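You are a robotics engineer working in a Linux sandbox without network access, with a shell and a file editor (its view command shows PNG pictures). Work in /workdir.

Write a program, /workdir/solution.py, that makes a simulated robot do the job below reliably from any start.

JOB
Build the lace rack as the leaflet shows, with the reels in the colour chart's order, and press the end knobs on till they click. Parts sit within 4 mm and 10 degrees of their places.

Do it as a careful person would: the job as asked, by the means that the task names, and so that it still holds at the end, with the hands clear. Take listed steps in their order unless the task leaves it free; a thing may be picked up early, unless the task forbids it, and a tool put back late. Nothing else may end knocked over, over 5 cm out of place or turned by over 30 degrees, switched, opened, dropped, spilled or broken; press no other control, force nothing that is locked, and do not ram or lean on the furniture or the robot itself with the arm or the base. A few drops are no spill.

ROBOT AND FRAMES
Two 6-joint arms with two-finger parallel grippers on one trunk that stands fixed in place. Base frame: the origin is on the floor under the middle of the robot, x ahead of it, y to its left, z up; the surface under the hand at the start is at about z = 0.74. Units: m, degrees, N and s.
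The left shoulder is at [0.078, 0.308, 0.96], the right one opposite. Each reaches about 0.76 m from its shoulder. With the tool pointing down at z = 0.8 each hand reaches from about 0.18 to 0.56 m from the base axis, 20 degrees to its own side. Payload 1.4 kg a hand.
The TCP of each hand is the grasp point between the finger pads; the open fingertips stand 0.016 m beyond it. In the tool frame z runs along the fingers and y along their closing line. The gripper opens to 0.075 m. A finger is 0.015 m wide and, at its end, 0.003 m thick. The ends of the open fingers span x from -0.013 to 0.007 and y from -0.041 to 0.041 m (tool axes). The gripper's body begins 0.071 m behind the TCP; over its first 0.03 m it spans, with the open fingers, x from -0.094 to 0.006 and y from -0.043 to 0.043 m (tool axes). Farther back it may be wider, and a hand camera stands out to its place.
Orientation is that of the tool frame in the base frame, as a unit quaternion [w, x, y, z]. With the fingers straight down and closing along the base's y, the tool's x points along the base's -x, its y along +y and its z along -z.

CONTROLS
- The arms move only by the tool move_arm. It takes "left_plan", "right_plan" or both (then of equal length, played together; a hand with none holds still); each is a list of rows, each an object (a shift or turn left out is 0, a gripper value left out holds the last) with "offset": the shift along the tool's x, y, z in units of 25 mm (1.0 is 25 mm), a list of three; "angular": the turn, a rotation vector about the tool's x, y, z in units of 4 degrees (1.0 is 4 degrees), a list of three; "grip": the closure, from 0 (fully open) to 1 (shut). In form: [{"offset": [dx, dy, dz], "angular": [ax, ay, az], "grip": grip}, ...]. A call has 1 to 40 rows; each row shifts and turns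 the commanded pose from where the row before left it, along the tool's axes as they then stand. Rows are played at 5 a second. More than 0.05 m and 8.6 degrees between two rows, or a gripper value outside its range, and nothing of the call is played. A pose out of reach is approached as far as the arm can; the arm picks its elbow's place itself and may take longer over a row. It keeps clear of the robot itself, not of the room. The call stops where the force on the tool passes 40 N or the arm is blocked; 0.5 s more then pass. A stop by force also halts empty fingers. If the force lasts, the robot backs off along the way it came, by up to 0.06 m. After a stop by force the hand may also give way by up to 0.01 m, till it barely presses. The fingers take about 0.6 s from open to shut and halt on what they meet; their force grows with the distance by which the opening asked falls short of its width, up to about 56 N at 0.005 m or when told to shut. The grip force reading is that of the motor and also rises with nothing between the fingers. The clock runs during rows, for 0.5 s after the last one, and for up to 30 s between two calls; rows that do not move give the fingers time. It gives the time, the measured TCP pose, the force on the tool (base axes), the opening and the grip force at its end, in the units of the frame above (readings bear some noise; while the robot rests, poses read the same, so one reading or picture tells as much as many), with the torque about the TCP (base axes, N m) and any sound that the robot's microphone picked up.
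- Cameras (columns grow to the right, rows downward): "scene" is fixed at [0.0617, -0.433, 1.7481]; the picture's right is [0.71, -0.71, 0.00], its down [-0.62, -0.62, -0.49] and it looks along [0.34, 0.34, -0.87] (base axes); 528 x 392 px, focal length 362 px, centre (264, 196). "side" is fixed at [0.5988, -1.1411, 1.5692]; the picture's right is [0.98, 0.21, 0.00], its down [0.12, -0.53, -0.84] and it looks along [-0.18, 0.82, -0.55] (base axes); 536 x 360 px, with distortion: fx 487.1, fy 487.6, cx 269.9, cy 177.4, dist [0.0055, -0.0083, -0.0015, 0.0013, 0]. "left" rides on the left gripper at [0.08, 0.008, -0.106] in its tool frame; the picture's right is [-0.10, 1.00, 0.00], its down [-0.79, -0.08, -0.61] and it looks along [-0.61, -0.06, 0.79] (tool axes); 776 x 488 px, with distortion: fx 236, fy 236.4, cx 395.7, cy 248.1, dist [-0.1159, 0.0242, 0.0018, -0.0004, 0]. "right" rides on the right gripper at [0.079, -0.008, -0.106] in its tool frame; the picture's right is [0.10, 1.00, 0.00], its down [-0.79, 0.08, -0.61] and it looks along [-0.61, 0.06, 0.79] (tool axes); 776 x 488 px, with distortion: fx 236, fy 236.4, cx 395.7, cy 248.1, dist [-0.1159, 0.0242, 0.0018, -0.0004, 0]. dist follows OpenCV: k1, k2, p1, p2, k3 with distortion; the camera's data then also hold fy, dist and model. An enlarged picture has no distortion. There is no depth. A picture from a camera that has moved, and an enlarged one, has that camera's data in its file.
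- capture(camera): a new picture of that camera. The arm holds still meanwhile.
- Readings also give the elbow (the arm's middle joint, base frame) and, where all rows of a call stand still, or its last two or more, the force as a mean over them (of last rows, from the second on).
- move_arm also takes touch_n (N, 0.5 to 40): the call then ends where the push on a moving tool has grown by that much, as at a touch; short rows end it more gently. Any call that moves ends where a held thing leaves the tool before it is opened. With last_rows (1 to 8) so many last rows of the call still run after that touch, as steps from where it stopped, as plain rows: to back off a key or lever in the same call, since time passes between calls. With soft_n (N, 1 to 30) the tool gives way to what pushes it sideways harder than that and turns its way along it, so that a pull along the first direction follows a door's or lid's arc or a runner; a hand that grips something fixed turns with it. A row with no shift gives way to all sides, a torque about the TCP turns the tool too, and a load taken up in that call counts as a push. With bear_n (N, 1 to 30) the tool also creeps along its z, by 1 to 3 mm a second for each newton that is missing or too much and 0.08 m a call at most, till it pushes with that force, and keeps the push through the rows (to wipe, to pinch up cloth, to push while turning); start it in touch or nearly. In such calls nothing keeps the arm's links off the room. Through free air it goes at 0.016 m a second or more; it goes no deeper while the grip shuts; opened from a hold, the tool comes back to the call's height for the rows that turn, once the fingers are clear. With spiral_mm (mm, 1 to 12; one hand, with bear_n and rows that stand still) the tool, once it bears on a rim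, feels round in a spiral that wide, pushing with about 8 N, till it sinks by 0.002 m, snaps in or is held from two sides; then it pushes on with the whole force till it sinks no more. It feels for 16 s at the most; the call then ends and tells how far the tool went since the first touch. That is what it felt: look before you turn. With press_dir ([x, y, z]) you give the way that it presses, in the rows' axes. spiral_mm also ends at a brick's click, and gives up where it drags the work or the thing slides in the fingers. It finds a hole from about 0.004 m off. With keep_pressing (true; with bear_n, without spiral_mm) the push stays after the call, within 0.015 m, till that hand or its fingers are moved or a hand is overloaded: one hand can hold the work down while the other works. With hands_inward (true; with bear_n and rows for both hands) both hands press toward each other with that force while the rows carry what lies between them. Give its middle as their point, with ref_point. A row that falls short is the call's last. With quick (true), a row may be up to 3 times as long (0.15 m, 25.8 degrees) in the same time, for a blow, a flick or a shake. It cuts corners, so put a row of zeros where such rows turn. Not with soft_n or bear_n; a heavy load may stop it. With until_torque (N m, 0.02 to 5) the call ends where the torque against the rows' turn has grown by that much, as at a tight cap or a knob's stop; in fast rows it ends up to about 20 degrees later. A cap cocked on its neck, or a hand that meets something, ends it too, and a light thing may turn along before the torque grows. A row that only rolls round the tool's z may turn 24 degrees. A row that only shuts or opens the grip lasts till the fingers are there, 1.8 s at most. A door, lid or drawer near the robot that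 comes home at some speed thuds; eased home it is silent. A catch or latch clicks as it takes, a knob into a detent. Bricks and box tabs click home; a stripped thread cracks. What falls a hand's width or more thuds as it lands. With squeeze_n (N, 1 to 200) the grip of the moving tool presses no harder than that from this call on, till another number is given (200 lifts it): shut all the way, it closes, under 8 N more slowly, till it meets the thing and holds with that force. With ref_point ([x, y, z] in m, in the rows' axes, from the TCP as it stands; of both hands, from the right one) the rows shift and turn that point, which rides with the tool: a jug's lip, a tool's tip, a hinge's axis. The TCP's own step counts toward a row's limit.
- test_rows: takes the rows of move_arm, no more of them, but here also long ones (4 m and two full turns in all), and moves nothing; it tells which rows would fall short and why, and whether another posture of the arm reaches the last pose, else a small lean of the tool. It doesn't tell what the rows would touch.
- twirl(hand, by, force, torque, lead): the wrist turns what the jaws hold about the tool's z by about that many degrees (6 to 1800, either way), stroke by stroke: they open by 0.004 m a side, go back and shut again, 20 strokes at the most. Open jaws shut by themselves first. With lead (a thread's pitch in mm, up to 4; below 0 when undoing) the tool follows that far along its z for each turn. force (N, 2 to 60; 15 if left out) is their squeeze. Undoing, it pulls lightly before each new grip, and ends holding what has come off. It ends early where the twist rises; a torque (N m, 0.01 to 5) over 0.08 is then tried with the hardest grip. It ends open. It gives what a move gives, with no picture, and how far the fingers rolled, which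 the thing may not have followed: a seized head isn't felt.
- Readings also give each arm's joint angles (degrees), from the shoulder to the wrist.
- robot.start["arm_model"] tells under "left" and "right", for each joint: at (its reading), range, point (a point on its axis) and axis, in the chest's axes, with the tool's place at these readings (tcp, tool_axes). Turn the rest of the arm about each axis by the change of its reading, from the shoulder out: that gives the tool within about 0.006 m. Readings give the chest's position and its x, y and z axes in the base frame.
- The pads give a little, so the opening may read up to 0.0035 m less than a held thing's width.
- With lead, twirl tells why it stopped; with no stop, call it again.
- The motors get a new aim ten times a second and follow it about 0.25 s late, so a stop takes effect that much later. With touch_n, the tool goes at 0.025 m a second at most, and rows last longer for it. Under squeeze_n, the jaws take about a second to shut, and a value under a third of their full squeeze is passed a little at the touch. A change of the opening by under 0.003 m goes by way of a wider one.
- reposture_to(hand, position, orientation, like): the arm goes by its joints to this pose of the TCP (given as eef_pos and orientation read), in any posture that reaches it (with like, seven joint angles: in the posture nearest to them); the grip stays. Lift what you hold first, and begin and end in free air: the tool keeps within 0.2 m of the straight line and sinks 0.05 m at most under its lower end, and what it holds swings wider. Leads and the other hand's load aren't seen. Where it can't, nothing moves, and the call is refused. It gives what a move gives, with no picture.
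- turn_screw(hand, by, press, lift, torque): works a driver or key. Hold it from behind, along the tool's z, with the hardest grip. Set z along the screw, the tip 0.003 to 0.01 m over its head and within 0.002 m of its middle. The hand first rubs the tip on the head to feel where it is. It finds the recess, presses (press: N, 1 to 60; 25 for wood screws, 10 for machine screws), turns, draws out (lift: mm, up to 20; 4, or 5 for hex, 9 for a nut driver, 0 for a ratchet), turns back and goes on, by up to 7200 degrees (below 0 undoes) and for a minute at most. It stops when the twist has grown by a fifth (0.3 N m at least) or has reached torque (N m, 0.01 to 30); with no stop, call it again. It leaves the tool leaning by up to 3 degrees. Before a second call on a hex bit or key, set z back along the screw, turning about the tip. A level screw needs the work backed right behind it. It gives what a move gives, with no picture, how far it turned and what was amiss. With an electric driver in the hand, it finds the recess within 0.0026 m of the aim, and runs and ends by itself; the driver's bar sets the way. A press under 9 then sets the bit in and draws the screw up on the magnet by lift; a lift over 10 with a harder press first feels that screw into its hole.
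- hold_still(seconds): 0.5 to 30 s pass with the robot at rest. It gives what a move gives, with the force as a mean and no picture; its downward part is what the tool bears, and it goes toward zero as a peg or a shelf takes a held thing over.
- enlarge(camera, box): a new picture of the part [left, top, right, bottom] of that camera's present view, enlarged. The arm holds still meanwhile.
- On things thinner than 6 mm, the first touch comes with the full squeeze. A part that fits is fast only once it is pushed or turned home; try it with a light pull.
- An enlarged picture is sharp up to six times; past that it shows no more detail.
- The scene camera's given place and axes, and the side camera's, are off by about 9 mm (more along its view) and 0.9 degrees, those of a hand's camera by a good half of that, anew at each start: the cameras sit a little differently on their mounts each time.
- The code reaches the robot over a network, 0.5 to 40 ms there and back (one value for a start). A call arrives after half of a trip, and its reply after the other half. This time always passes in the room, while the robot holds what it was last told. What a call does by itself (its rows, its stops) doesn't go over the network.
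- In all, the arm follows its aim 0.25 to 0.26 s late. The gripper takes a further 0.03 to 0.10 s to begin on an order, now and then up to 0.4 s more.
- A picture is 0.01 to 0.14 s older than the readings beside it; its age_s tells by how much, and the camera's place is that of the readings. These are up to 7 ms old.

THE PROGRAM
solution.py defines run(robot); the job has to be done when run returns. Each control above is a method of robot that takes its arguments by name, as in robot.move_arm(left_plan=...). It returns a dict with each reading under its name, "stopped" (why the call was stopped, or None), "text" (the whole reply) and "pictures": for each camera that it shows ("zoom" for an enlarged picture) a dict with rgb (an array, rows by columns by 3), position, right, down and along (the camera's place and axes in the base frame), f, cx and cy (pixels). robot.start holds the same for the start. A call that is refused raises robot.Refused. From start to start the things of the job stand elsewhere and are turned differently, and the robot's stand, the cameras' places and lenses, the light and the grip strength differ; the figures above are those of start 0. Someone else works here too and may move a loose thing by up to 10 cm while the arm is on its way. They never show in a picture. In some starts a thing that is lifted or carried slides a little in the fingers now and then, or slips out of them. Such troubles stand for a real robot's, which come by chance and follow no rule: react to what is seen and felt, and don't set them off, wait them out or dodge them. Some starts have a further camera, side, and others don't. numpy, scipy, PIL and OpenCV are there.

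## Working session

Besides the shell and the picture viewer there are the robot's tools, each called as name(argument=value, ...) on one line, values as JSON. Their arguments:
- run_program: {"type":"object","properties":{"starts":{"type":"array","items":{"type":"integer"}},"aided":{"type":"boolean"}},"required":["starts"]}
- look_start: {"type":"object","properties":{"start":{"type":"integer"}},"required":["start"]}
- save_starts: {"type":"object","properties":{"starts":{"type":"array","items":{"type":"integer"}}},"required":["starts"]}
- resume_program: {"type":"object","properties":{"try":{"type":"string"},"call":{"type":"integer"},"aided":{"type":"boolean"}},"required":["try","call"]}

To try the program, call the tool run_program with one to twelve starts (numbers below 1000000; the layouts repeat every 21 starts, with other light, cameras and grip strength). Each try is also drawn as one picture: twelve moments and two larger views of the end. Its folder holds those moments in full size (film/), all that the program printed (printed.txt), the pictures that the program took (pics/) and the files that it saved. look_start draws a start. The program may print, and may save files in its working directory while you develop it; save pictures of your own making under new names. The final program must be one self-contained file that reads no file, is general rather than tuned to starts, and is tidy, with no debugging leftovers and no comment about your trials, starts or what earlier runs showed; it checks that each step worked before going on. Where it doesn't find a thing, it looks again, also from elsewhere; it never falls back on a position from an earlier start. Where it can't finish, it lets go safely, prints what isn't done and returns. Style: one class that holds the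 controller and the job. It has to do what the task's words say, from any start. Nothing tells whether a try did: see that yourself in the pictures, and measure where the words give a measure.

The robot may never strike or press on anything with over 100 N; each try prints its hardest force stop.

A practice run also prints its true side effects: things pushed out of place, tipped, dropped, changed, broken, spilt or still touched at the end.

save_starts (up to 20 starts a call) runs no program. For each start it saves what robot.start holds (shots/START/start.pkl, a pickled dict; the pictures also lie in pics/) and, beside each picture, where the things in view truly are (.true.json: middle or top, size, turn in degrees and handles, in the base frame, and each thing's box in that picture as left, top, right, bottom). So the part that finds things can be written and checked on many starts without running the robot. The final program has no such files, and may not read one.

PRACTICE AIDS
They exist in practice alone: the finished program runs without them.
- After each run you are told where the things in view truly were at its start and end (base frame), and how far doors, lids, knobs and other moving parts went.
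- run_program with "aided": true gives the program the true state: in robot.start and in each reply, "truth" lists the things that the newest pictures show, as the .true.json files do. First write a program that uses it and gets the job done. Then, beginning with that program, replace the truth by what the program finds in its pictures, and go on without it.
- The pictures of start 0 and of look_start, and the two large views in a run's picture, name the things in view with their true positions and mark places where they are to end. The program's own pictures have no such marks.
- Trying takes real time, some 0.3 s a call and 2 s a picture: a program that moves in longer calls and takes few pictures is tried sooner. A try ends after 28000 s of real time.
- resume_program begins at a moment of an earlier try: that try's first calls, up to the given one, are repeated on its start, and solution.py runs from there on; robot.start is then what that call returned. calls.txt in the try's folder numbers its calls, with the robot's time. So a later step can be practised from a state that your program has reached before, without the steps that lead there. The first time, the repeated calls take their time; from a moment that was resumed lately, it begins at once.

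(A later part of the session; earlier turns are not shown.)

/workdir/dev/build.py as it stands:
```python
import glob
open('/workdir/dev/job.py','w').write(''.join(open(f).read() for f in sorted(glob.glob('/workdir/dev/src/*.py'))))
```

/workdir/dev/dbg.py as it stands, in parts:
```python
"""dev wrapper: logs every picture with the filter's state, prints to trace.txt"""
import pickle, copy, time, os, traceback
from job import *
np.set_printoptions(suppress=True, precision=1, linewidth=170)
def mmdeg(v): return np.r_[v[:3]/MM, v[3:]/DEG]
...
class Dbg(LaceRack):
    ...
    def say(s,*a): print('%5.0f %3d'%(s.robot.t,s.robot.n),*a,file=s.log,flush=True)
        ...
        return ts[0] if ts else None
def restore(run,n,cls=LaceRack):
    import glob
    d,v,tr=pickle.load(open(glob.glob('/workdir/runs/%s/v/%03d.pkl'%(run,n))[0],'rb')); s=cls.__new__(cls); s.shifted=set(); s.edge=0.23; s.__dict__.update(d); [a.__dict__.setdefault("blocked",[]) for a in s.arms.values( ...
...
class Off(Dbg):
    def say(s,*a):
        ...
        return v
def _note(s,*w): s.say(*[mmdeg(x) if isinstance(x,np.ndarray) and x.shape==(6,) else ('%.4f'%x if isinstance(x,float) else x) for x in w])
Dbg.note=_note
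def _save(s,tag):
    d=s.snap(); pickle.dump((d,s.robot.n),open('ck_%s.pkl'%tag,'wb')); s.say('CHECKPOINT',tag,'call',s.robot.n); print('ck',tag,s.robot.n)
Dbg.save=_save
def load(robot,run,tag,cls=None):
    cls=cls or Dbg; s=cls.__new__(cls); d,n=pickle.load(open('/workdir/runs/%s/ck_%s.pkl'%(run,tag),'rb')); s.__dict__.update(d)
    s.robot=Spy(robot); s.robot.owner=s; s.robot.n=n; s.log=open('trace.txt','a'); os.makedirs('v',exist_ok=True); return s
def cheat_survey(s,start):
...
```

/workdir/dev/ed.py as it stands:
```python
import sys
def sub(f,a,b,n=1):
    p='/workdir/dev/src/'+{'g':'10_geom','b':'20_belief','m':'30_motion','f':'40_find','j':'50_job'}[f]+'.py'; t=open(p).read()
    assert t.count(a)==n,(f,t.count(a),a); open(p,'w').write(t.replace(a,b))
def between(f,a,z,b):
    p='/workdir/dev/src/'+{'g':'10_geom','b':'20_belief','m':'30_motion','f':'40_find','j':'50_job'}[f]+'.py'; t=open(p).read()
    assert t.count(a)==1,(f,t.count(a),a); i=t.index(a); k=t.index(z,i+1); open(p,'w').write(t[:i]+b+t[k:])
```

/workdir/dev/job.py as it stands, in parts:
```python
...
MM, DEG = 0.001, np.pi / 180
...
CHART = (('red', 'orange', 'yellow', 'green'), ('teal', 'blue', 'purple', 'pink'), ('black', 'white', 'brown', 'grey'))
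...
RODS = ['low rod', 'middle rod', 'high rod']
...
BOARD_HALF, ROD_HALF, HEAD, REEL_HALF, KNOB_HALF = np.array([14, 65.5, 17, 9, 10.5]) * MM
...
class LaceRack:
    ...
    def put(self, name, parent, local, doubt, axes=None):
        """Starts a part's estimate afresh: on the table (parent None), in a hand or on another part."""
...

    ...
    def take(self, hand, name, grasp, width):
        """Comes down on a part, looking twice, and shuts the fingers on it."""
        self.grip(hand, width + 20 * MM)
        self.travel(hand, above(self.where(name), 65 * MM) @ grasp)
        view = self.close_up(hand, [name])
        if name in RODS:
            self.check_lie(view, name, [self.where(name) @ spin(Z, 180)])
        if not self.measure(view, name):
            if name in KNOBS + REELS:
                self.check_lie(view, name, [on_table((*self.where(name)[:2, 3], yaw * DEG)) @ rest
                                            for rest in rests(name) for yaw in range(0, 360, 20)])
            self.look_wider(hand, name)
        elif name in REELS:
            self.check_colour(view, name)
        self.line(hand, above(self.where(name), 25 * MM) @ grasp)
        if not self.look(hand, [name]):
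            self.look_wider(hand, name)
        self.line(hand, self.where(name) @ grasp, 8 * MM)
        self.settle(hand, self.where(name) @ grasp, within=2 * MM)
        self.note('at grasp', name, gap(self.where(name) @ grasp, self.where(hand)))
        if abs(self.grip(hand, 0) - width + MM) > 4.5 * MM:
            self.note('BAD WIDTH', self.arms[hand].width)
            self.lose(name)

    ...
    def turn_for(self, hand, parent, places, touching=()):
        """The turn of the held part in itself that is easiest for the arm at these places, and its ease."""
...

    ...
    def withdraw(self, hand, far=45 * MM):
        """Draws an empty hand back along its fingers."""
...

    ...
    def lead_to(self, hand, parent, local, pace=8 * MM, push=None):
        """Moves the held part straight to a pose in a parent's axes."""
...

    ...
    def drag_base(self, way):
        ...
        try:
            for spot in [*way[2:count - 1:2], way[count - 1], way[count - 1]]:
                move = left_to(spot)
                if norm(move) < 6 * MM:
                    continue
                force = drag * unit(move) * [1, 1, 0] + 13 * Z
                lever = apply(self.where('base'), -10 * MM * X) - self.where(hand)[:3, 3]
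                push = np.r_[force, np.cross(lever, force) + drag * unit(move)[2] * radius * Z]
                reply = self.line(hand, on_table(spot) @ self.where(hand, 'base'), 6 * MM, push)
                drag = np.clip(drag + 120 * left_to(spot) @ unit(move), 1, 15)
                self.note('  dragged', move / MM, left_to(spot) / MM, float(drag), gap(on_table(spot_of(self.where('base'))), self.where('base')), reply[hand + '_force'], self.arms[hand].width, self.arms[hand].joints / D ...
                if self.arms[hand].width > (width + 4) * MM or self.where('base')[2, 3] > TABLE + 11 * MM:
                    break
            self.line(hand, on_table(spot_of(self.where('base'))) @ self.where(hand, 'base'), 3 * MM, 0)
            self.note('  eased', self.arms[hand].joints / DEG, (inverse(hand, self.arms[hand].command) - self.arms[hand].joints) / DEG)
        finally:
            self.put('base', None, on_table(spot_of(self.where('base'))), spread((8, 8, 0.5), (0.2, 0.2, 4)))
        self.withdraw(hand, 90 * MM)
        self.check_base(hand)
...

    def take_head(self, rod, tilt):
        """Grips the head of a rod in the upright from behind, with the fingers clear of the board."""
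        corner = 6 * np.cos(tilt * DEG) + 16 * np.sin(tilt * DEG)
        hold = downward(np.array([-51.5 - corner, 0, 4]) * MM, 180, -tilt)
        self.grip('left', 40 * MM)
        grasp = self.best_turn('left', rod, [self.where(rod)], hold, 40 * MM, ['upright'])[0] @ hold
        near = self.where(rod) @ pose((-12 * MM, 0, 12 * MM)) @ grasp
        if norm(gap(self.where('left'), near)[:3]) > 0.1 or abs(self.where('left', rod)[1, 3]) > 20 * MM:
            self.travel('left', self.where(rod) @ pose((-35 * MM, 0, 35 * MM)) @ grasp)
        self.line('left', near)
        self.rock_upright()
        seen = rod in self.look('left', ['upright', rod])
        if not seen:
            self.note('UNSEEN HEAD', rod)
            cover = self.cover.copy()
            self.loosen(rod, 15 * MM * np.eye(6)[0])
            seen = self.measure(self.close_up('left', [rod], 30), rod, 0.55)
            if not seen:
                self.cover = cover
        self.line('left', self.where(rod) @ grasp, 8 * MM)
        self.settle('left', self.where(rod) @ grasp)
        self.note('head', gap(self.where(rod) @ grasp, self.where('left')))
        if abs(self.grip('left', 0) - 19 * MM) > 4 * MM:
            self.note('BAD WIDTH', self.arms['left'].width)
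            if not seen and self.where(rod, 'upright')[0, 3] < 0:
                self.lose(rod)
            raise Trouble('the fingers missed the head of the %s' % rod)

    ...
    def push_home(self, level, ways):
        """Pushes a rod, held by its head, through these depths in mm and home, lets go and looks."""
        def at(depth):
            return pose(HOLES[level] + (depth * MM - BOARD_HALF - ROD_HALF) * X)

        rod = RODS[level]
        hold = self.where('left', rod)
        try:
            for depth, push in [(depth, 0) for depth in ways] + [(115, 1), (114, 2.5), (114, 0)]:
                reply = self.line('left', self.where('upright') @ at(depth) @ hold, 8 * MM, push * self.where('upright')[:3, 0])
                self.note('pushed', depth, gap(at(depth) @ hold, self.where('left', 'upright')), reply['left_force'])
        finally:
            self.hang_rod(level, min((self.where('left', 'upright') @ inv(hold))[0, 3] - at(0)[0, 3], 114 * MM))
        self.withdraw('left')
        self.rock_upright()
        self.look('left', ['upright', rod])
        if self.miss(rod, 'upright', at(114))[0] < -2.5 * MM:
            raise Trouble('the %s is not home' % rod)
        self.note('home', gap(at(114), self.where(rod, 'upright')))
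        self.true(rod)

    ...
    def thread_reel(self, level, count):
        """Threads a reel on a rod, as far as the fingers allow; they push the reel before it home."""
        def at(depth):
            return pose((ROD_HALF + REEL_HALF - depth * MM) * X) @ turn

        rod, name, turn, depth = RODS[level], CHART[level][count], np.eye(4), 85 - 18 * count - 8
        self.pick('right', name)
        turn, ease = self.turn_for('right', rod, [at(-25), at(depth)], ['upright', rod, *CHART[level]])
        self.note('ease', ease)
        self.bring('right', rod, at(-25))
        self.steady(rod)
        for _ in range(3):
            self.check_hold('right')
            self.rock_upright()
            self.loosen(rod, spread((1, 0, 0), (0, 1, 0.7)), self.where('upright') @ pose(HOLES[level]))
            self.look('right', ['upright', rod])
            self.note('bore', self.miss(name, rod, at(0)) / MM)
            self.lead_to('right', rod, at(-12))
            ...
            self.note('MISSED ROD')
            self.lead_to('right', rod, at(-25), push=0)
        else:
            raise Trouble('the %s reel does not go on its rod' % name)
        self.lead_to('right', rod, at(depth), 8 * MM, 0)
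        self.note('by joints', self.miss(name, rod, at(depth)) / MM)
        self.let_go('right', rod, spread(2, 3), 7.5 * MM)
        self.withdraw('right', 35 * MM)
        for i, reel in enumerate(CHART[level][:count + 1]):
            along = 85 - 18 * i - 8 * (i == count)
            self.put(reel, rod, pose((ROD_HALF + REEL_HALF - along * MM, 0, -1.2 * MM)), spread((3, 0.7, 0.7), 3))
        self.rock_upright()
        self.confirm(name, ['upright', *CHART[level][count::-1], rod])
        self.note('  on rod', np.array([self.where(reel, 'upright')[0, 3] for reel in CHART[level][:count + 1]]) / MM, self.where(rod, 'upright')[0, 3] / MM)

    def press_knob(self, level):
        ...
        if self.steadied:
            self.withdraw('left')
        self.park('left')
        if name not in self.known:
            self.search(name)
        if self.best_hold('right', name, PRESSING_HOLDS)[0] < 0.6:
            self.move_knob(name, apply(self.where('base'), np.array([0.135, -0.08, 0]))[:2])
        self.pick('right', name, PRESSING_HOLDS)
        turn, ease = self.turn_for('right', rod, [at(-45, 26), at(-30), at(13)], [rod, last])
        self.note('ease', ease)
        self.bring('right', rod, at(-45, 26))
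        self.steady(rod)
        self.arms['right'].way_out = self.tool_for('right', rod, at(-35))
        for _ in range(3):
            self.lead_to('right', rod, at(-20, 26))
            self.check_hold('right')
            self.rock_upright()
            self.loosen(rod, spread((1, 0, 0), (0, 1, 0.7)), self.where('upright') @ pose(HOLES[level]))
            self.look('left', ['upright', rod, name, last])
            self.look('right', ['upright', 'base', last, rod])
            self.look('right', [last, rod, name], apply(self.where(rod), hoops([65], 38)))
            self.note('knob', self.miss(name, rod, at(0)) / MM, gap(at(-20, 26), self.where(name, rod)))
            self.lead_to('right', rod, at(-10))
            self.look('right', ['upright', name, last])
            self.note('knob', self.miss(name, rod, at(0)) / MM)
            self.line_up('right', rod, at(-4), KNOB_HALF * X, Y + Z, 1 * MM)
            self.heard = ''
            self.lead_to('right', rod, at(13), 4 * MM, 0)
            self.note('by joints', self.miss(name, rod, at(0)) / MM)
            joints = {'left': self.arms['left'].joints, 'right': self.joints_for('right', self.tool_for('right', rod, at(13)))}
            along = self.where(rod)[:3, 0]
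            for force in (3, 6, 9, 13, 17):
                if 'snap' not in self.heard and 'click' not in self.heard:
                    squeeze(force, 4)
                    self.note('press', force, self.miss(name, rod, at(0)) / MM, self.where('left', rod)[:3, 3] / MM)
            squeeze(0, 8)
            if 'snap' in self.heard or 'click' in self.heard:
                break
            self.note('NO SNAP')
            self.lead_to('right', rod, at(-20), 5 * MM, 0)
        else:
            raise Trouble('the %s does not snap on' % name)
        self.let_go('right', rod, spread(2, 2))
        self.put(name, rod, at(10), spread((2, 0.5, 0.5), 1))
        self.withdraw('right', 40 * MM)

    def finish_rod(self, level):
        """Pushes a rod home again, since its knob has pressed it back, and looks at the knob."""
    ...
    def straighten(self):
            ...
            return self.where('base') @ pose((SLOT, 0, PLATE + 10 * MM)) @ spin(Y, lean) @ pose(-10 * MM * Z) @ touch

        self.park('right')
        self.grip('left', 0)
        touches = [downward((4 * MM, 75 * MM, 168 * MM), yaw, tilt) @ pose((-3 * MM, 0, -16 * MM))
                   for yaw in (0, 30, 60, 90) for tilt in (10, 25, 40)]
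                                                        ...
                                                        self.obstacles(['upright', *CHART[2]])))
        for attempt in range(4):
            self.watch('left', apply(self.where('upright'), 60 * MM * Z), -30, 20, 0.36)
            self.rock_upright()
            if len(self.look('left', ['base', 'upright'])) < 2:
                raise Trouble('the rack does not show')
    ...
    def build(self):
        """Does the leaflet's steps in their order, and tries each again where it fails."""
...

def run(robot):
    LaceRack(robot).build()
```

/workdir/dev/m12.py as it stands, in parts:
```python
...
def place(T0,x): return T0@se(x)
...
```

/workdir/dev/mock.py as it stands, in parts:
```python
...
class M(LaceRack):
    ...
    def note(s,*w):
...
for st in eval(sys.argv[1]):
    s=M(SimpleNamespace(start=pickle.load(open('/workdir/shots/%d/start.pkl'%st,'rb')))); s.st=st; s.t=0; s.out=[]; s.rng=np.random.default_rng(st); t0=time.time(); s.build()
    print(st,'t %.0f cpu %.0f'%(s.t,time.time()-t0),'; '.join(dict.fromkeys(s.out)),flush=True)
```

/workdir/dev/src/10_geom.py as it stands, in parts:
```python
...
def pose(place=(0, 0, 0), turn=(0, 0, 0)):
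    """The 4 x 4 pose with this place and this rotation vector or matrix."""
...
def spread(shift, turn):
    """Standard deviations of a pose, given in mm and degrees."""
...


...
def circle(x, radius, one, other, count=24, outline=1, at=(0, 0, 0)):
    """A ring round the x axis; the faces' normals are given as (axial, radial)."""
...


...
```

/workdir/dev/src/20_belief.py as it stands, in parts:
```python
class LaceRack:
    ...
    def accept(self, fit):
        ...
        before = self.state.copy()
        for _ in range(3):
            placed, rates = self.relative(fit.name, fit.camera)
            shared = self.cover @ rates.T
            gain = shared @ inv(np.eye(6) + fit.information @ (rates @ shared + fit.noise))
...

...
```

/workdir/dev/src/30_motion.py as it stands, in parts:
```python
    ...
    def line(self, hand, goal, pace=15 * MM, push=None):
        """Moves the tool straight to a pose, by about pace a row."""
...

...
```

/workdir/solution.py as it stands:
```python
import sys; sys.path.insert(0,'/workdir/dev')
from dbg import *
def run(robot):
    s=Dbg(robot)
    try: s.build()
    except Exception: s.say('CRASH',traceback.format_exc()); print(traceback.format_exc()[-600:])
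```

```bash
cd /workdir/dev; cat > /tmp/e.py <<'EOF'
from ed import *
sub('j',"""        for _ in range(3):
            self.lead_to('right', rod, at(-20, 26))
""","""        for attempt in range(4):
            self.lead_to('right', rod, at(-20, 26))
""")
sub('j',"""            self.heard = ''
            self.lead_to('right', rod, at(13), 4 * MM, 0)
""","""            self.heard = ''
            if attempt:
                self.lead_to('right', rod, at(9), 4 * MM, 0)
                self.circle('right', rod, at(9), (2, 3.5, 5, 6.5))
            self.lead_to('right', rod, at(13), 4 * MM, 0)
""")
sub('j',"for force in (3, 6, 9, 13, 17):","for force in (3, 6, 9, 13)[:attempt + 3]:")
sub('j',"""        self.put(name, rod, at(10), spread((2, 0.5, 0.5), 1))
        self.withdraw('right', 40 * MM)
""","""        self.put(name, rod, at(10), spread((2, 0.5, 0.5), 1))
        self.hang_reel(level, 3, 31)
        self.withdraw('right', 40 * MM)
""")
sub('j',"""        for i, reel in enumerate(CHART[level][:count + 1]):
            along = 85 - 18 * i - 8 * (i == count)
            self.put(reel, rod, pose((ROD_HALF + REEL_HALF - along * MM, 0, -1.2 * MM)), spread((3, 0.7, 0.7), 3))
""","""        self.hang_reel(level, count, depth)
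        if count:
            self.hang_reel(level, count - 1, depth + 26)
""")
sub('j',"""    def take_head(self, rod, tilt):""","""    def hang_reel(self, level, count, depth):
        \"\"\"Notes that a reel hangs this many mm deep on its rod.\"\"\"
        self.put(CHART[level][count], RODS[level], pose((ROD_HALF + REEL_HALF - depth * MM, 0, -1.2 * MM)),
                 spread((3, 0.7, 0.7), 3))

    def take_head(self, rod, tilt):""")
EOF
python3 /tmp/e.py 2>&1 || (cd /workdir/dev && PYTHONPATH=. python3 /tmp/e.py); grep -h "on rod" ../runs/022_start12[67]/trace.txt; grep -hE "pushed|home" ../runs/022_start13[01]/trace.txt | cut -c1-140 | head -60
```

```text
Traceback (most recent call last):
  File "/tmp/e.py", line 1, in <module>
    from ed import *
ModuleNotFoundError: No module named 'ed'
  320 238   on rod [40.3] 33.7927
  351 260   on rod [24.4 49.7] 33.8966
  378 282   on rod [23.3 41.1 70.3] 33.6336
  405 303   on rod [23.5 42.5 54.6 86.6] 33.5117
  445 335   on rod [32.2] 32.5658
  468 356   on rod [19.7 49.7] 31.1860
  498 380   on rod [24.4 39.4 68.9] 31.9228
  526 403   on rod [23.8 41.3 57.8 87.3] 31.9229
  563 437   on rod [36.6] 32.5398
  590 459   on rod [22.  50.4] 32.6040
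  614 480   on rod [22.9 44.4 69.8] 32.6317
  639 505   on rod [23.  42.3 58.9 86.6] 32.8911
  302 236   on rod [33.1] 33.1131
  331 257   on rod [23.5 51.2] 33.4357
  356 278   on rod [24.  41.5 69.3] 33.4020
  385 302   on rod [23.9 42.3 59.4 88.1] 32.9472
  421 332   on rod [34.] 32.7147
  447 353   on rod [21.8 50.8] 32.8682
  473 374   on rod [23.9 40.  69.2] 32.5436
  498 395   on rod [23.3 41.  57.3 89.1] 33.0065
  534 424   on rod [37.6] 33.4136
  562 445   on rod [23.  51.3] 33.5057
  584 466   on rod [23.7 41.1 69.2] 33.0067
  606 487   on rod [23.5 42.  59.3 86.8] 32.6687
  221 128 pushed 39.6840 [-0.6  1.1  0.4  0.1 -0.1 -0.3] [3.3, 2.5, -1.4]
  224 129 pushed 110 [-1.5 -0.7  1.   0.1 -0.2  0.1] [2.1, 2.3, -1.2]
  225 130 pushed 115 [-0.9 -0.3  0.7  0.1 -0.3 -0.1] [4.7, 3.4, -2.0]
  226 131 pushed 114 [-0.6 -1.   0.5  0.2 -0.3  0.1] [-0.7, -0.5, -3.2]
  227 132 pushed 114 [-2.6 -1.2 -0.3  0.4 -0.5  0.4] [-0.4, -1.6, -2.7]
  229 135 TROUBLE the low rod is not home
  252 145 pushed 113.6592 [-0.8 -0.1 -0.8  0.1 -0.2 -0.4] [0.8, 2.4, 2.5]
  253 146 pushed 110 [ 0.5 -0.8  0.4 -0.1  0.1  0.2] [-2.9, -1.2, 1.3]
  254 147 pushed 115 [-0.5 -0.5 -1.4 -0.1  0.  -0.1] [2.4, 4.3, -1.3]
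  255 148 pushed 114 [ 0.8 -0.3 -0.7  0.   0.2  0. ] [1.4, 3.3, 0.0]
  256 149 pushed 114 [-0.  -0.6 -0.8  0.2  0.1 -0.2] [-1.1, 0.7, 2.1]
  258 152 home [-2.   0.7 -0.5 -0.   0.8  1. ]
  296 183 pushed 40.7017 [-0.6  0.2  0.4  0.2  0.1 -0. ] [0.9, 1.6, -2.4]
  298 184 pushed 110 [-1.1  0.4  1.8  0.2  0.  -0.3] [3.6, 0.7, -1.5]
  299 185 pushed 115 [-0.9  0.5  1.5 -0.2  0.  -0.5] [-1.4, 1.0, -2.2]
  300 186 pushed 114 [-0.1  0.4  1.8 -0.2  0.1 -0.3] [1.2, -0.7, -2.7]
  301 187 pushed 114 [-3.1 -0.7 -0.1  0.2 -0.6 -0.1] [4.4, -0.9, -4.4]
  304 190 home [-1.5 -0.3 -0.6 -0.   1.  -0.4]
  340 223 pushed 41.8430 [-0.4  1.6  0.4 -0.1  0.3 -0.4] [0.0, 1.2, -0.2]
  342 224 pushed 110 [-1.  -0.3 -0.4 -0.2  0.1 -0.1] [4.2, 1.6, -1.1]
  343 225 pushed 115 [ 0.5  0.6  0.7 -0.4  0.1 -0.2] [3.6, 1.6, 0.2]
  344 226 pushed 114 [ 1.6  0.8  1.2 -0.4  0.2 -0. ] [2.9, 0.6, -1.0]
  345 227 pushed 114 [-0.8 -0.1 -0.4  0.  -0.1  0. ] [4.5, -0.7, -0.5]
  348 230 home [-1.   0.1 -0.5 -0.   0.6  0.3]
  803 581 pushed 115 [-0.4  0.1 -0.5 -0.2 -0.6 -0.1] [-0.8, 1.9, 3.3]
  804 582 pushed 114 [-0.2  0.3  0.7 -0.5 -0.  -0.2] [-2.5, 2.1, 2.3]
  805 583 pushed 114 [-0.3  0.2  0.4  0.  -0.2 -0.5] [2.0, 2.1, -1.5]
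  807 586 home [-0.9 -0.2 -0.2  0.   0.3 -0.6]
  900 639 pushed 115 [-0.4  0.2 -0.9 -0.1 -0.5 -0.1] [0.9, 2.2, 3.4]
  902 640 pushed 114 [ 0.3  0.4  0.1 -0.  -0.2 -0. ] [1.2, 3.1, 1.0]
  902 641 pushed 114 [-0.9 -0.3 -0.5  0.1 -0.1 -0.2] [-4.3, -0.7, 1.3]
  905 644 home [-0.5  0.  -0.3 -0.   0.5  0. ]
 1000 697 pushed 115 [-0.5  0.6 -0.6  0.2 -0.3 -0.5] [-6.0, -0.2, 1.1]
 1000 698 pushed 114 [ 0.1  0.5  0.4 -0.1 -0.1 -0.3] [-1.4, 2.2, 1.3]
 1001 699 pushed 114 [-0.6 -0.1  0.1 -0.3 -0.  -0.5] [-4.5, 0.1, 2.2]
 1004 702 home [-0.6 -0.5 -0.4 -0.   0.7 -0.8]
  245 137 pushed 41.0106 [-1.6  0.4 -0.3 -0.   0.1  0.3] [3.1, 2.6, -1.4]
  247 138 pushed 110 [-2.5 -0.4 -0.7 -0.2 -0.3  0.1] [3.1, 2.3, -2.5]
  248 139 pushed 115 [-1.3  0.4 -0.1 -0.   0.1  0.4] [4.0, 0.8, -3.2]
  249 140 pushed 114 [ 1.2  0.6  0.9 -0.1  0.2  0.4] [4.2, 2.6, -2.9]
  250 141 pushed 114 [-1.6  0.  -0.2 -0.1 -0.1  0.1] [-2.1, -1.3, -1.0]
  252 144 TROUBLE the low rod is not home
  274 154 pushed 113.1872 [ 0.1 -0.8 -0.4 -0.1 -0.4  0.4] [-0.6, 2.7, 2.0]
  275 155 pushed 110 [ 0.7 -0.3  0.4  0.  -0.2 -0. ] [2.2, -0.4, 1.5]
  276 156 pushed 115 [-1.  -0.3 -1.4  0.1  0.2 -0.1] [3.4, 4.0, 0.7]
  277 157 pushed 114 [ 0.3 -0.1 -0.9  0.1  0.2 -0. ] [3.4, 4.4, 0.4]
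  278 158 pushed 114 [-0.2 -0.4 -0.7  0.1  0.1  0. ] [0.6, 3.4, 0.9]
  280 161 home [-1.5 -0.  -0.7  0.   1.3  0. ]
  330 195 pushed 40.6646 [ 0.2 -0.2  0.5  0.1  0.3  0. ] [3.8, 1.4, -0.6]
  333 196 pushed 110 [-1.2 -1.1  0.4  0.3 -0.3 -0.1] [3.9, 1.3, -1.7]
  334 197 pushed 115 [ 0.5 -1.2  1.   0.3 -0.1  0.3] [5.6, 3.1, -2.0]
  334 198 pushed 114 [ 1.2 -0.7  1.7  0.1  0.1  0.6] [-1.8, -0.2, 0.6]
  335 199 pushed 114 [-1.5 -2.2 -0.7  0.3 -0.3  0. ] [3.3, 0.0, -4.1]
  338 202 home [-1.4  0.3 -0.6 -0.   0.7  0.6]
  532 377 pushed 36.1073 [ 0.2  0.1 -0.  -0.1 -0.   0. ] [7.9, 3.0, -1.1]
  535 378 pushed 110 [-1.4 -0.5 -0.7  0.  -0.6  0.2] [7.2, 0.1, -0.2]
  536 379 pushed 115 [-0.1 -0.8 -0.5  0.  -0.2  0.3] [2.4, 1.3, -0.2]
  537 380 pushed 114 [ 2.6 -0.6  0.8 -0.  -0.1  0.3] [5.5, 0.4, -2.6]
  538 381 pushed 114 [ 0.2 -0.5  0.7  0.  -0.2  0.3] [0.1, -0.6, 0.6]
  540 384 home [-2.   0.5 -0.9 -0.   1.1  1. ]
```

```bash
cd /workdir/dev; cat > /tmp/e.py <<'EOF'
from ed import *
sub('j',"""        self.hang_reel(level, 3, 31)
""","""        self.hang_reels(level, 4, 0)
""")
sub('j',"""        self.hang_reel(level, count, depth)
        if count:
            self.hang_reel(level, count - 1, depth + 26)
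""","""        self.hang_reels(level, count + 1, 8)
""")
between('j',"    def hang_reel(self","    def take_head",'''    def hang_reels(self, level, count, short):
        """Notes that so many reels hang on a rod, the last one so many mm short of its place."""
        for i, reel in enumerate(CHART[level][:count]):
            depth = 85 - 18 * i - short * (i == count - 1)
            self.put(reel, RODS[level], pose((ROD_HALF + REEL_HALF - depth * MM, 0, -1.2 * MM)), spread((3, 0.7, 0.7), 3))

''')
sub('j',"[0] < -2.5 * MM:","[0] < -3.2 * MM:")
EOF
PYTHONPATH=. python3 /tmp/e.py; python3 build.py; (timeout 500 python3 mock.py '(5,)' & timeout 500 python3 mock.py '(11,)'; wait); cat src/40_find.py
```

```text
The lace rack is built.
11 t 745 cpu 59 upright:withdraw lee -2; upright:watch lee -2; k305,-105
The lace rack is built.
5 t 800 cpu 66 k275,240; upright:withdraw lee -2; upright:watch lee -2; k275,-60

    # ------------------------------------------------------------ finding

    def sweep(self, hand, aside=0):
        """Pictures of the hand's side of the table. The first time, the fingers show how the camera sits."""
        arm, side, views, fingers = self.arms[hand], SIDE[hand], [], []
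        self.grip(hand, OPEN)
        window = self.window(hand, apply(self.where(hand), finger_shape(OPEN).edges[:, :3]), 25)
        for x, y, yaw, tilt in ((0.29, 0.4, 5, 10), (0.43, 0.34, 65, 5), (0.3, 0.06, -10, 10), (0.41, 0.17, -65, 5)):
            self.travel(hand, downward((x, (y + 0.1 * aside) * side, 1.01), (yaw - 25 * aside) * side, tilt))
            views.append(self.picture(hand))
            if arm.table is None:
                fingers.append(self.picture(hand, window))
        if arm.table is None:
            fingers[-1].rgb = np.max([view.rgb for view in fingers], 0)
            self.measure(fingers[-1], hand)
            points = lattice(np.arange(250, 560, 10), np.arange(-500, 600, 10), [TABLE / MM])
            seen = np.vstack([self.tints_at(view, points) for view in views])
            arm.table = np.median(seen[seen[:, 2] > np.percentile(seen[:, 2], 60)], 0)
        self.park(hand)
        return views

    def watch(self, hand, point, yaw, tilt, away):
        """Points a hand's camera at a point from this far away, leaning more if the arm is too short."""
        camera = self.arms[hand].mount[:3, 3] + away * spin(Y, -18)[:3, 2]
        tools = [downward(point, yaw, tilt + more) @ pose(-camera) for more in (0, 6, 12, 18)]
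        points, solids = self.skin(hand), np.vstack([self.obstacles([self.arms[hand].held]), self.hand_solids(OTHER[hand])])
        self.travel(hand, max(tools, key=lambda tool: min(self.ease(hand, tool, points, solids - [0, 0, 0, 10 * MM]), 1)))

    def look_round(self, place):
        """Pictures of a place on the table from three sides."""
        hand, views = 'left' if place[1] > 0 else 'right', []
        self.grip(hand, OPEN)
        for turn in (-50, 0, 50):
            yaw = np.arctan2(place[1] - 0.3 * SIDE[hand], place[0] - 0.06) / DEG + turn
            self.watch(hand, (place[0], place[1], TABLE), yaw, 5, 0.36)
            views.append(self.picture(hand))
        self.park(hand)
        return views

    def camera_of(self, view):
        return self.tool_at(view.hand, view.joints) @ self.where((view.hand, 'camera'), view.hand)

    def tints_at(self, view, points):
        pixels = np.rint(project(view, apply(inv(self.camera_of(view)), points))).astype(int)
        return tints(view.rgb[pixels[:, 1], pixels[:, 0]][pixels[:, 0] > 0])

    @contextmanager
    def back_at(self, view):
        """Takes the estimate of an arm back to the moment of a picture."""
        arm = self.arms[view.hand]
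        joints, width, arm.width = arm.joints, arm.width, view.width
        self.take_joints(view.hand, view.joints)
        yield
        self.take_joints(view.hand, joints)
        arm.width = width

    def prepare(self, view, blanked):
        """Gives a picture its colours, and blanks the fingers and these parts."""
        view.camera, view.tints = self.camera_of(view), tints(view.rgb) - self.arms[view.hand].table
        fingers = finger_shape(view.width).skin
        fingers = fingers[fingers[:, 0] < 10 * MM]
        bodies = [apply(self.where(view.hand, (view.hand, 'camera')), half) for half in
                  (fingers[fingers[:, 1] > 0], fingers[fingers[:, 1] < 0], fingers[fingers[:, 2] < -0.05])]
        bodies += [apply(inv(view.camera) @ self.where(name), SHAPES[name].edges[:, :3]) for name in blanked]
        free = np.ones(view.rgb.shape[:2], np.uint8)
        for body in bodies:
            pixels = project(view, body)
            if (pixels[:, 0] > 0).sum() > 2:
                cv2.fillConvexPoly(free, cv2.convexHull(pixels[pixels[:, 0] > 0].astype(np.int32)), 0)
        view.free = free > 0

    def try_spot(self, name, frame, first, views, keep=False):
        """How well a part's edges fit two pictures near this pose. Only with keep are the fits taken."""
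        saved = self.state.copy(), self.cover.copy(), dict(self.parent), dict(self.local), set(self.known)
        level, supports = pose(frame[:3, 3]), []
        self.put(name, None, frame, spread((7, 7, 3 if name in REELS + RODS else 0.5), (0.2, 0.2, 5)), level)
        for view in sorted(views, key=lambda view: (view is not first, norm(view.camera[:3, 3] - frame[:3, 3]))):
            with self.back_at(view):
                fit = self.match(view, name)
                if view is first:
                    self.loosen(name, spread((40, 40, 0), (0, 0, 8)), level)
                if fit and fit.count > len(SHAPES[name].edges) / 8:
                    supports.append(fit.support)
                    if fit.support > 0.45:
                        self.accept(fit)
            if len(supports) == 2:
                break
        fitted = self.where(name)
        if not keep:
            self.state, self.cover, self.parent, self.local, self.known = saved
        return np.mean((supports + [0.45, 0.45])[:2]), fitted

    def find(self, names, views, ways=1):
        """Searches pictures for parts of one kind, in so many ways of lying. Tells whether all were found."""
        name, missing, seen, ranked = names[0], list(names), [], []
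        self.known -= set(names)
        beneath = {'base', *CRADLES} if name in REELS + RODS else set()
        for view in views:
            self.prepare(view, self.known - beneath)
            for way, rest in enumerate(rests(name)[:ways]):
                seen += [(score - 0.2 * way * (name in KNOBS), on_table(spot) @ rest, view)
                         for score, spot in likely_spots(name, rest, view, 2 + 2 * len(names), self.rng) if score > 0.2]
        for score, frame, view in sorted(seen, key=lambda each: -each[0])[:12 * len(names)]:
            support, fitted = self.try_spot(name, frame, view, views)
            ranked.append((score + 2 * support, fitted, frame, view))
        for merit, fitted, frame, view in sorted(ranked, key=lambda each: -each[0]):
            self.note('  candidate', name, merit, spot_of(fitted) * [1000, 1000, 1 / DEG])
            points = apply(fitted, SHAPES[name].skin) + 4 * MM * Z
            taken = np.percentile(distance(points, self.solids(beneath)), 20) < 3 * MM
            if missing and merit > (1.85 if name in KNOBS else 1.55) and not taken:
                self.try_spot(missing.pop(0), frame, view, views, True)
        return not missing

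    def colour_of(self, frame, views):
        """The colour of the lace on a reel at this pose."""
        seen = []
        for view in views:
            eye = apply(inv(frame), self.camera_of(view)[:3, 3])
            lace = hoops((-2.5, 0, 2.5), 27.6, 36)
            points = apply(frame, lace[(unit(eye - lace) * lace * (Y + Z)).sum(1) > 0.4 * 27.6 * MM])
            points = points[points[:, 2] > frame[2, 3] + 10 * MM]
            fingers = moved(finger_shape(view.width).solids, self.tool_at(view.hand, view.joints)) - [0, 0, 0, 4 * MM]
            points = points[~hidden(points, self.camera_of(view)[:3, 3], fingers)]
            seen.append(self.tints_at(view, points) - self.arms[view.hand].table)
        seen = np.vstack(seen)
        return np.median(seen, 0) if len(seen) else np.zeros(3)

    def check_colour(self, view, reel):
        """Makes sure that the reel in a close picture has the colour that is wanted."""
        unlike = norm((self.colour_of(self.where(reel), [view]) - [TINTS[each] for each in REELS]) * [1, 1, 0.4], axis=1)
        if unlike[REELS.index(reel)] > unlike.min() + 0.1:
            self.note('WRONG COLOUR', unlike * 100)
            self.lose(reel)

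    def fill_trays(self, views):
        """Tells the reels in their tray apart, and notes the rods in theirs."""
        frames = [self.where('reel tray') @ pose(cradle) for cradle in CRADLES['reel tray']]
        near = sorted(views, key=lambda view: norm(self.camera_of(view)[:3, 3] - self.where('reel tray')[:3, 3]))
        colours = np.array([self.colour_of(frame, near[:2]) for frame in frames])
        unlike = norm((colours[:, None] - [TINTS[reel] for reel in REELS]) * [1, 1, 0.4], axis=2)
        for slot, reel in zip(*linear_sum_assignment(unlike)):
            self.put(REELS[reel], 'reel tray', pose(CRADLES['reel tray'][slot]), spread((2, 1, 1), (0.1, 1, 2)))
            self.note('  reel', REELS[reel], unlike[slot, reel], np.sort(unlike[slot])[:2] * 100)
        for rod, cradle in zip(RODS, CRADLES['rod tray']):
            self.put(rod, 'rod tray', pose(cradle), spread((2, 1.5, 1), (0.1, 0.5, 1.5)))

    def find_edge(self, views):
        """The x at which the table begins in front of the robot."""
        xs, shares = np.arange(160, 340, 5), []
        for x in xs:
            line = lattice([x], np.arange(-300, 400, 10), [TABLE / MM])
            seen = np.vstack([self.tints_at(view, line) - self.arms[view.hand].table for view in views])
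            shares.append(np.mean((norm(seen[:, :2], axis=1) < 0.05) & (np.abs(seen[:, 2]) < 0.35)))
        return xs[np.argmax(np.array(shares) >= 0.85 * max(shares))] * MM

    def survey(self):
        """Finds the large parts and the trays, and those knobs that can be seen."""
        for hand in SIDE:
            self.park(hand)
        views = {hand: self.sweep(hand) for hand in SIDE}
        if not self.find(['base'], views['left'][2:]):
            self.search('base')
        for view in views['right'][::-1] + views['left'][:2]:
            with self.back_at(view):
                self.measure(view, 'base', 0.6)
        self.edge = self.find_edge(views['left'] + views['right'])
        self.note('edge', self.edge)
        for name, hand in (('upright', 'left'), ('reel tray', 'right'), ('rod tray', 'left')):
            if not self.find([name], views[hand]):
                views[hand] = self.search(name)
        self.fill_trays(views['left'] + views['right'])
        self.find(KNOBS, views['left'] + views['right'][2:])

    def search(self, name):
        """Seeks a part round its last place, then over the whole table. Returns the pictures that show it."""
        self.clear_hands()
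        if name in self.parent:
            views = self.look_round(self.where(name)[:3, 3])
            tray = self.parent[name]
            if tray in CRADLES and self.follow_tray(tray, views):
                self.known.add(name)
                return views
            if self.find([name], views, 2):
                return views
        for aside in (0, 1):
            for hand in sorted(SIDE, reverse='reel' in name or name in REELS):
                views = self.sweep(hand, aside)
                if self.find([name], views, 2):
                    return views
        raise Trouble('the %s is nowhere to be seen' % name)

    def follow_tray(self, tray, views):
        """Finds a tray again, and tells whether it has been moved with what lies in it."""
        before, known = self.where(tray), set(self.known)
        self.known -= {name for name in known if self.parent[name] == tray}
        found = self.find([tray], views)
        self.known = known
        if found and tray == 'reel tray' and self.where(tray)[:3, 0] @ before[:3, 0] < 0:
            self.put(tray, None, self.where(tray) @ spin(Z, 180), spread((4, 4, 0.5), (0.2, 0.2, 2)))
        return found and norm(gap(before, self.where(tray)) * [1, 1, 1, 0, 0, 0.1]) > 12 * MM

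    def check_lie(self, view, name, others):
        """Makes sure, from a close picture, that a part does not lie in one of these other poses."""
        view.camera = self.camera_of(view)
        tried = [self.try_spot(name, frame, view, [view]) for frame in [self.where(name), *others]]
        support, fitted = max(tried, key=lambda each: each[0])
        self.note('  lies', tried[0][0], support)
        if support > max(tried[0][0], 0.52):
            self.put(name, None, fitted, spread((3, 3, 1), (0.2, 0.2, 2)), pose(fitted[:3, 3]))
            raise Trouble('the %s lies otherwise than it seemed' % name)
```

```bash
cd /workdir/dev; cat > build.py <<'EOF'
import glob, sys, ast, re
src=''.join(open(f).read() for f in sorted(glob.glob('/workdir/dev/src/*.py')))
open('/workdir/dev/job.py','w').write(src)
mode=sys.argv[1] if len(sys.argv)>1 else ''
def stripped():
    lines=src.split('\n'); drop=set()
    for n in ast.walk(ast.parse(src)):
        if isinstance(n,ast.Expr) and isinstance(n.value,ast.Call) and isinstance(n.value.func,ast.Attribute) and n.value.func.attr in('note','true'):
            drop|=set(range(n.lineno-1,n.end_lineno))
        if isinstance(n,ast.FunctionDef) and n.name=='note': drop|=set(range(n.lineno-1,n.end_lineno+1))
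    t='\n'.join(l for i,l in enumerate(lines) if i not in drop and not l.endswith('# dev'))
    # assignments whose value only a note used
    for f in ast.walk(ast.parse(t)):
        if isinstance(f,ast.FunctionDef):
            used={n.id for n in ast.walk(f) if isinstance(n,ast.Name) and isinstance(n.ctx,ast.Load)}
            for n in ast.walk(f):
                if isinstance(n,ast.Name) and isinstance(n.ctx,ast.Store) and n.id not in used and n.id!='_': print('unused',f.name,n.id)
    return t
if mode=='dev':
    d=open('/workdir/dev/dbg.py').read()
    d=d[d.index('import pickle'):d.index('def restore(')].replace('from job import *\n','')
    body=src[:src.index('def run(robot):')]
    open('/workdir/solution.py','w').write(body+d+'''
def _note(s,*w): s.say(*[mmdeg(x) if isinstance(x,np.ndarray) and x.shape==(6,) else ('%.4f'%x if isinstance(x,float) else x) for x in w])
Dbg.note=_note
def run(robot):
    s=Dbg(robot)
    try: s.build()
    except Exception: s.say('CRASH',traceback.format_exc()); print(traceback.format_exc()[-600:])
''')
if mode in('final','check'):
    t=stripped(); compile(t,'s','exec'); open('/workdir/solution.py' if mode=='final' else '/workdir/dev/final.py','w').write(t)
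EOF
python3 build.py check; grep -n "debug\|fat" final.py; sed -n 1,40p final.py; sed -n '/^def fit_edges/,/^def [a-e]/p' src/10_geom.py | head -120
```

```text
unused drag_base reply
unused push_home reply
unused thread_reel ease
unused press_knob ease
unused straighten reply
479:    fat = (z[6] + fit.z[6] + 2 * fit.z[7]) * SWELL / MM
484:                           debug=(pixels, fit.support, edges[:, 13], slack @ fit.z[7:] * points[:, 2] / view.fx / MM, fat))
"""Builds the lace rack with two soft arms and their hand cameras.

One Kalman filter holds the errors of the arms and cameras and the pose of every part. Parts are found
by colour and measured by fitting their edges. Each part is measured against its place, in one picture,
just before it goes in, and is looked at again afterwards.

The rack's own axes: x runs along the rods to their tips, y toward the high step, z up.
"""
from contextlib import contextmanager
from functools import lru_cache
from types import SimpleNamespace

import cv2
import numpy as np
from scipy.optimize import linear_sum_assignment
from scipy.sparse import coo_matrix
from scipy.sparse.csgraph import dijkstra
from scipy.spatial import ConvexHull

MM, DEG = 0.001, np.pi / 180
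X, Y, Z = np.eye(3)
inv, norm = np.linalg.inv, np.linalg.norm
TABLE, SWELL = 0.74, 0.15 * MM

# The rack, as the leaflet and the colour chart show it: rods from low to high, reels from the upright out.
CHART = (('red', 'orange', 'yellow', 'green'), ('teal', 'blue', 'purple', 'pink'), ('black', 'white', 'brown', 'grey'))
REELS = [colour for row in CHART for colour in row]
RODS = ['low rod', 'middle rod', 'high rod']
KNOBS = ['first knob', 'second knob', 'third knob']
PLATE, WALL, SLOT = 12 * MM, 34 * MM, -47.7 * MM
HOLES = np.array([[0, -75, 68], [0, 0, 103], [0, 75, 138]]) * MM
CRADLES = {'reel tray': np.array([(x, y, 36) for x in (-82.5, -27.5, 27.5, 82.5) for y in (-90, 0, 90)]) * MM,
           'rod tray': np.array([(4, y, 24) for y in (-55, 0, 55)]) * MM}
BOARD_HALF, ROD_HALF, HEAD, REEL_HALF, KNOB_HALF = np.array([14, 65.5, 17, 9, 10.5]) * MM

# Colours beside the table's: log red / green, log blue / green, log brightness.
TINTS = {'slate': (-0.07, 0.12, -1.0), 'walnut': (0.24, -0.15, -0.75), 'oak': (0.19, -0.2, -0.65),
         'brass': (0.18, -0.55, -0.4), 'red': (0.74, 0.05, -0.8), 'orange': (0.5, -0.34, -0.42),
         'yellow': (0.13, -0.83, -0.38), 'green': (-0.48, -0.22, -0.8), 'teal': (-0.67, 0.15, -0.67),
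         'blue': (-0.27, 0.6, -0.75), 'purple': (0.25, 0.62, -0.74), 'pink': (0.44, 0.31, -0.3),
def fit_edges(view, model, placed, prior, solids, rng):
    """Moves a model, placed in the camera's axes with this covariance, onto the picture's edges.

    A seventh unknown is how much thicker the part looks than its model, so that this is not taken for nearness.
    """
    root, z, reach = np.linalg.cholesky(prior), np.zeros(7), None
    own = model.filled + [0, 0, 0, 0.7 * MM]
    while True:
        frame = placed @ nudge(root @ z[:6])
        eye = inv(frame)[:3, 3]
        edges = np.vstack([model.edges, numbered([e for each in model.cylinders for e in flanks(*each, eye)], 1000)])
        sight = eye - edges[:, :3]
        one, other = (edges[:, 6:9] * sight).sum(1) > 0, (edges[:, 9:12] * sight).sum(1) > 0
        edges = edges[(one | other) & ((edges[:, 12] == 0) | (one != other))]
        swell = unit(edges[:, 6:9] + edges[:, 9:12]) * SWELL
        points = apply(frame, edges[:, :3] + z[6] * swell)
        pixels, ahead = project(view, points), project(view, points + 1e-5 * edges[:, 3:6] @ frame[:3, :3].T)
        shown = (pixels[:, 0] > 0) & (ahead[:, 0] > 0)
        if solids is not None:
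            shown &= ~hidden(edges[:, :3], eye, own) & ~hidden(apply(frame, edges[:, :3]), np.zeros(3), solids)
        if shown.sum() < 10:
            return None
        edges, points, pixels = edges[shown], points[shown], pixels[shown]
        normals = unit(ahead[shown] - pixels)[:, ::-1] * [1, -1]
        pull = np.stack([((project(view, points + 1e-6 * axis) - pixels) * normals).sum(1) * 1e6
                         for axis in frame[:3, :3].T], 1).clip(-1e5, 1e5)
        rates = np.c_[np.c_[pull, np.cross(edges[:, :3], pull)] @ root, (pull * swell[shown]).sum(1)]
        finest = max(0.6, 0.15 * MM * view.fx / np.median(points[:, 2]))
        reach = reach or np.clip(3 * np.percentile(norm(rates, axis=1), 80), 8 * finest, 90)
        offsets, weights = steps_across(view, pixels, normals, reach)
        trials = rng.normal(size=(500, 7)) * rng.uniform(0.3, 1.4, (500, 1))
        trials *= np.minimum(1, rng.uniform(0.2, 0.9, (500, 1)) * reach / np.abs(trials @ rates.T).max(1, keepdims=True))
        misses = offsets[::2] - (trials @ rates[::2].T)[..., None]
        starts = [np.zeros(7), *trials[np.argsort(-(weights[::2] / (1 + (8 * misses / reach) ** 2)).max(2).sum(1))[:6]]]
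        widths = np.geomspace(max(reach / 5, 1.4 * finest), max(reach / 16, finest), 7)
        fit = max((fit_steps(rates, offsets, weights, -z, start, widths) for start in starts), key=lambda f: f.score)
        if reach <= 4 * finest:
            break
        z, reach = z + fit.z, max(reach / 2.5, 4 * finest)
    # Each edge may lie a little off the model as a whole, so that thin parts tell little about their distance.
    slack = np.c_[2 * rates[:, 6], (edges[:, 13:] == np.unique(edges[:, 13])) * (SWELL * view.fx / points[:, 2:])]
    none = np.zeros(slack.shape[1])
    fit = fit_steps(np.c_[rates, slack], offsets, weights, np.r_[-z, none], np.r_[fit.z, none], [finest] * 3)
    fat = (z[6] + fit.z[6] + 2 * fit.z[7]) * SWELL / MM
    z, both, back = (z + fit.z[:7])[:6], fit.information, inv(root)
    information = both[:6, :6] - both[:6, 6:] @ np.linalg.solve(both[6:, 6:] + np.eye(len(none) + 1), both[6:, :6])
    return SimpleNamespace(pose=placed @ nudge(root @ z), information=back.T @ information @ back, pull=back.T @ z,
                           surprise=norm(z), support=fit.support.mean(), count=len(pixels),
                           debug=(pixels, fit.support, edges[:, 13], slack @ fit.z[7:] * points[:, 2] / view.fx / MM, fat))


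def tints(rgb):
    logs = np.log(rgb.astype(np.float32) + 4)
    return np.stack([logs[..., 0] - logs[..., 1], logs[..., 2] - logs[..., 1], logs.mean(-1)], -1)


def likeness(seen, colours):
    """How surely each pixel has one of these colours rather than the table's, from 0 to 1."""
    alike = 0
    for colour in colours:
        tint = np.array(TINTS[colour], np.float32)
        play = 0.05 + 0.22 * norm(tint[:2])
        alike = np.maximum(alike, np.exp(-0.5 * np.square((seen - tint) / np.float32([play, play, 0.3])).sum(-1)))
    table = np.exp(-0.5 * np.square((seen - np.float32([0, 0, -0.15])) / np.float32([0.04, 0.04, 0.3])).sum(-1))
    return alike / (alike + table + 0.1)


def on_table(spot):
    """The pose of a spot (x, y, yaw) on the table."""
    return pose((spot[0], spot[1], TABLE), Z * spot[2])


def above(frame, height):
```

```bash
cd /workdir/dev; cat > /tmp/e.py <<'EOF'
from ed import *
sub('j',"reply = self.line(","self.line(",3)
sub('j',"reply[hand + '_force']","self.robot.last.get(hand + '_force')")
sub('j',"reply['left_force']","self.robot.last.get('left_force')",2)
sub('j',"""        turn, ease = self.turn_for('right', rod, [at(-25), at(depth)], ['upright', rod, *CHART[level]])
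        self.note('ease', ease)
""","""        turn = self.turn_for('right', rod, [at(-25), at(depth)], ['upright', rod, *CHART[level]])[0]
""")
sub('j',"""        turn, ease = self.turn_for('right', rod, [at(-45, 26), at(-30), at(13)], [rod, last])
        self.note('ease', ease)
""","""        turn = self.turn_for('right', rod, [at(-45, 26), at(-30), at(13)], [rod, last])[0]
""")
sub('g',"* SWELL / MM\n","* SWELL / MM  # dev\n")
t=open('build.py').read()
t=t.replace("    # assignments whose","    t=re.sub(r',\\n +debug=.*\\)\\n',')\\n',t)\n    # assignments whose")
open('build.py','w').write(t)
t=open('mock.py').read()
t=t.replace("s=M(SimpleNamespace(start=","s=M(SimpleNamespace(last={},start=")
open('mock.py','w').write(t)
EOF
PYTHONPATH=. python3 /tmp/e.py; python3 build.py check; grep -n "debug\|fat \|note(\|true(" final.py; grep -n -A3 "surprise=" final.py; python3 -m pyflakes final.py 2>&1 | head; python3 build.py dev; tail -20 ../solution.py; awk 'length>125' final.py | wc -l; wc final.py
```

```text
482:                           surprise=norm(z), support=fit.support.mean(), count=len(pixels))
483-
484-
485-def tints(rgb):
python3.13: No module named pyflakes
        for arm in d['arms'].values(): arm.lens.rgb=np.zeros((488,776,0),np.uint8); arm.lens.blurred={}
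        pickle.dump((d,v,s.robot.truth),open('v/%03d.pkl'%s.npic,'wb')); return v
    def match(s,view,name):
        T=s.where(name,(view.hand,'camera')); f=super().match(view,name)
        if f: s.say('   pic',getattr(view,'n',0),view.hand,'z%.1f'%(view.fx/236),name,'n',f.count,'sup %.2f sur %.1f'%(f.support,f.surprise),"fat %.2f"%f.debug[4],mmdeg(gap(T,f.pose)))
        else: s.say('   pic',getattr(view,'n',0),view.hand,name,'not in view')
        return f
    def true(s,name):
        key={'base':'base','upright':'upright'}.get(name,'rod' if name in RODS else 'reel' if name in REELS else 'knob')
        T=s.where(name); c=apply(T,np.array({'base':[0,0,.017],'upright':[0,0,.084]}.get(name,[0,0,0.])))
        ts=sorted([t for t in s.robot.truth or [] if key in t['name']],key=lambda t:norm(t['centre']-c))
        if ts: s.say('   truth',name,(np.array(ts[0]['centre'])/MM),'yaw',ts[0]['yaw'],'tilt',ts[0].get('tilt'),'| belief-truth',(c-ts[0]['centre'])/MM,'yaw %.1f'%heading(T))
        return ts[0] if ts else None

def _note(s,*w): s.say(*[mmdeg(x) if isinstance(x,np.ndarray) and x.shape==(6,) else ('%.4f'%x if isinstance(x,float) else x) for x in w])
Dbg.note=_note
def run(robot):
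    s=Dbg(robot)
    try: s.build()
    except Exception: s.say('CRASH',traceback.format_exc()); print(traceback.format_exc()[-600:])
2
 1797 12043 95680 final.py
```

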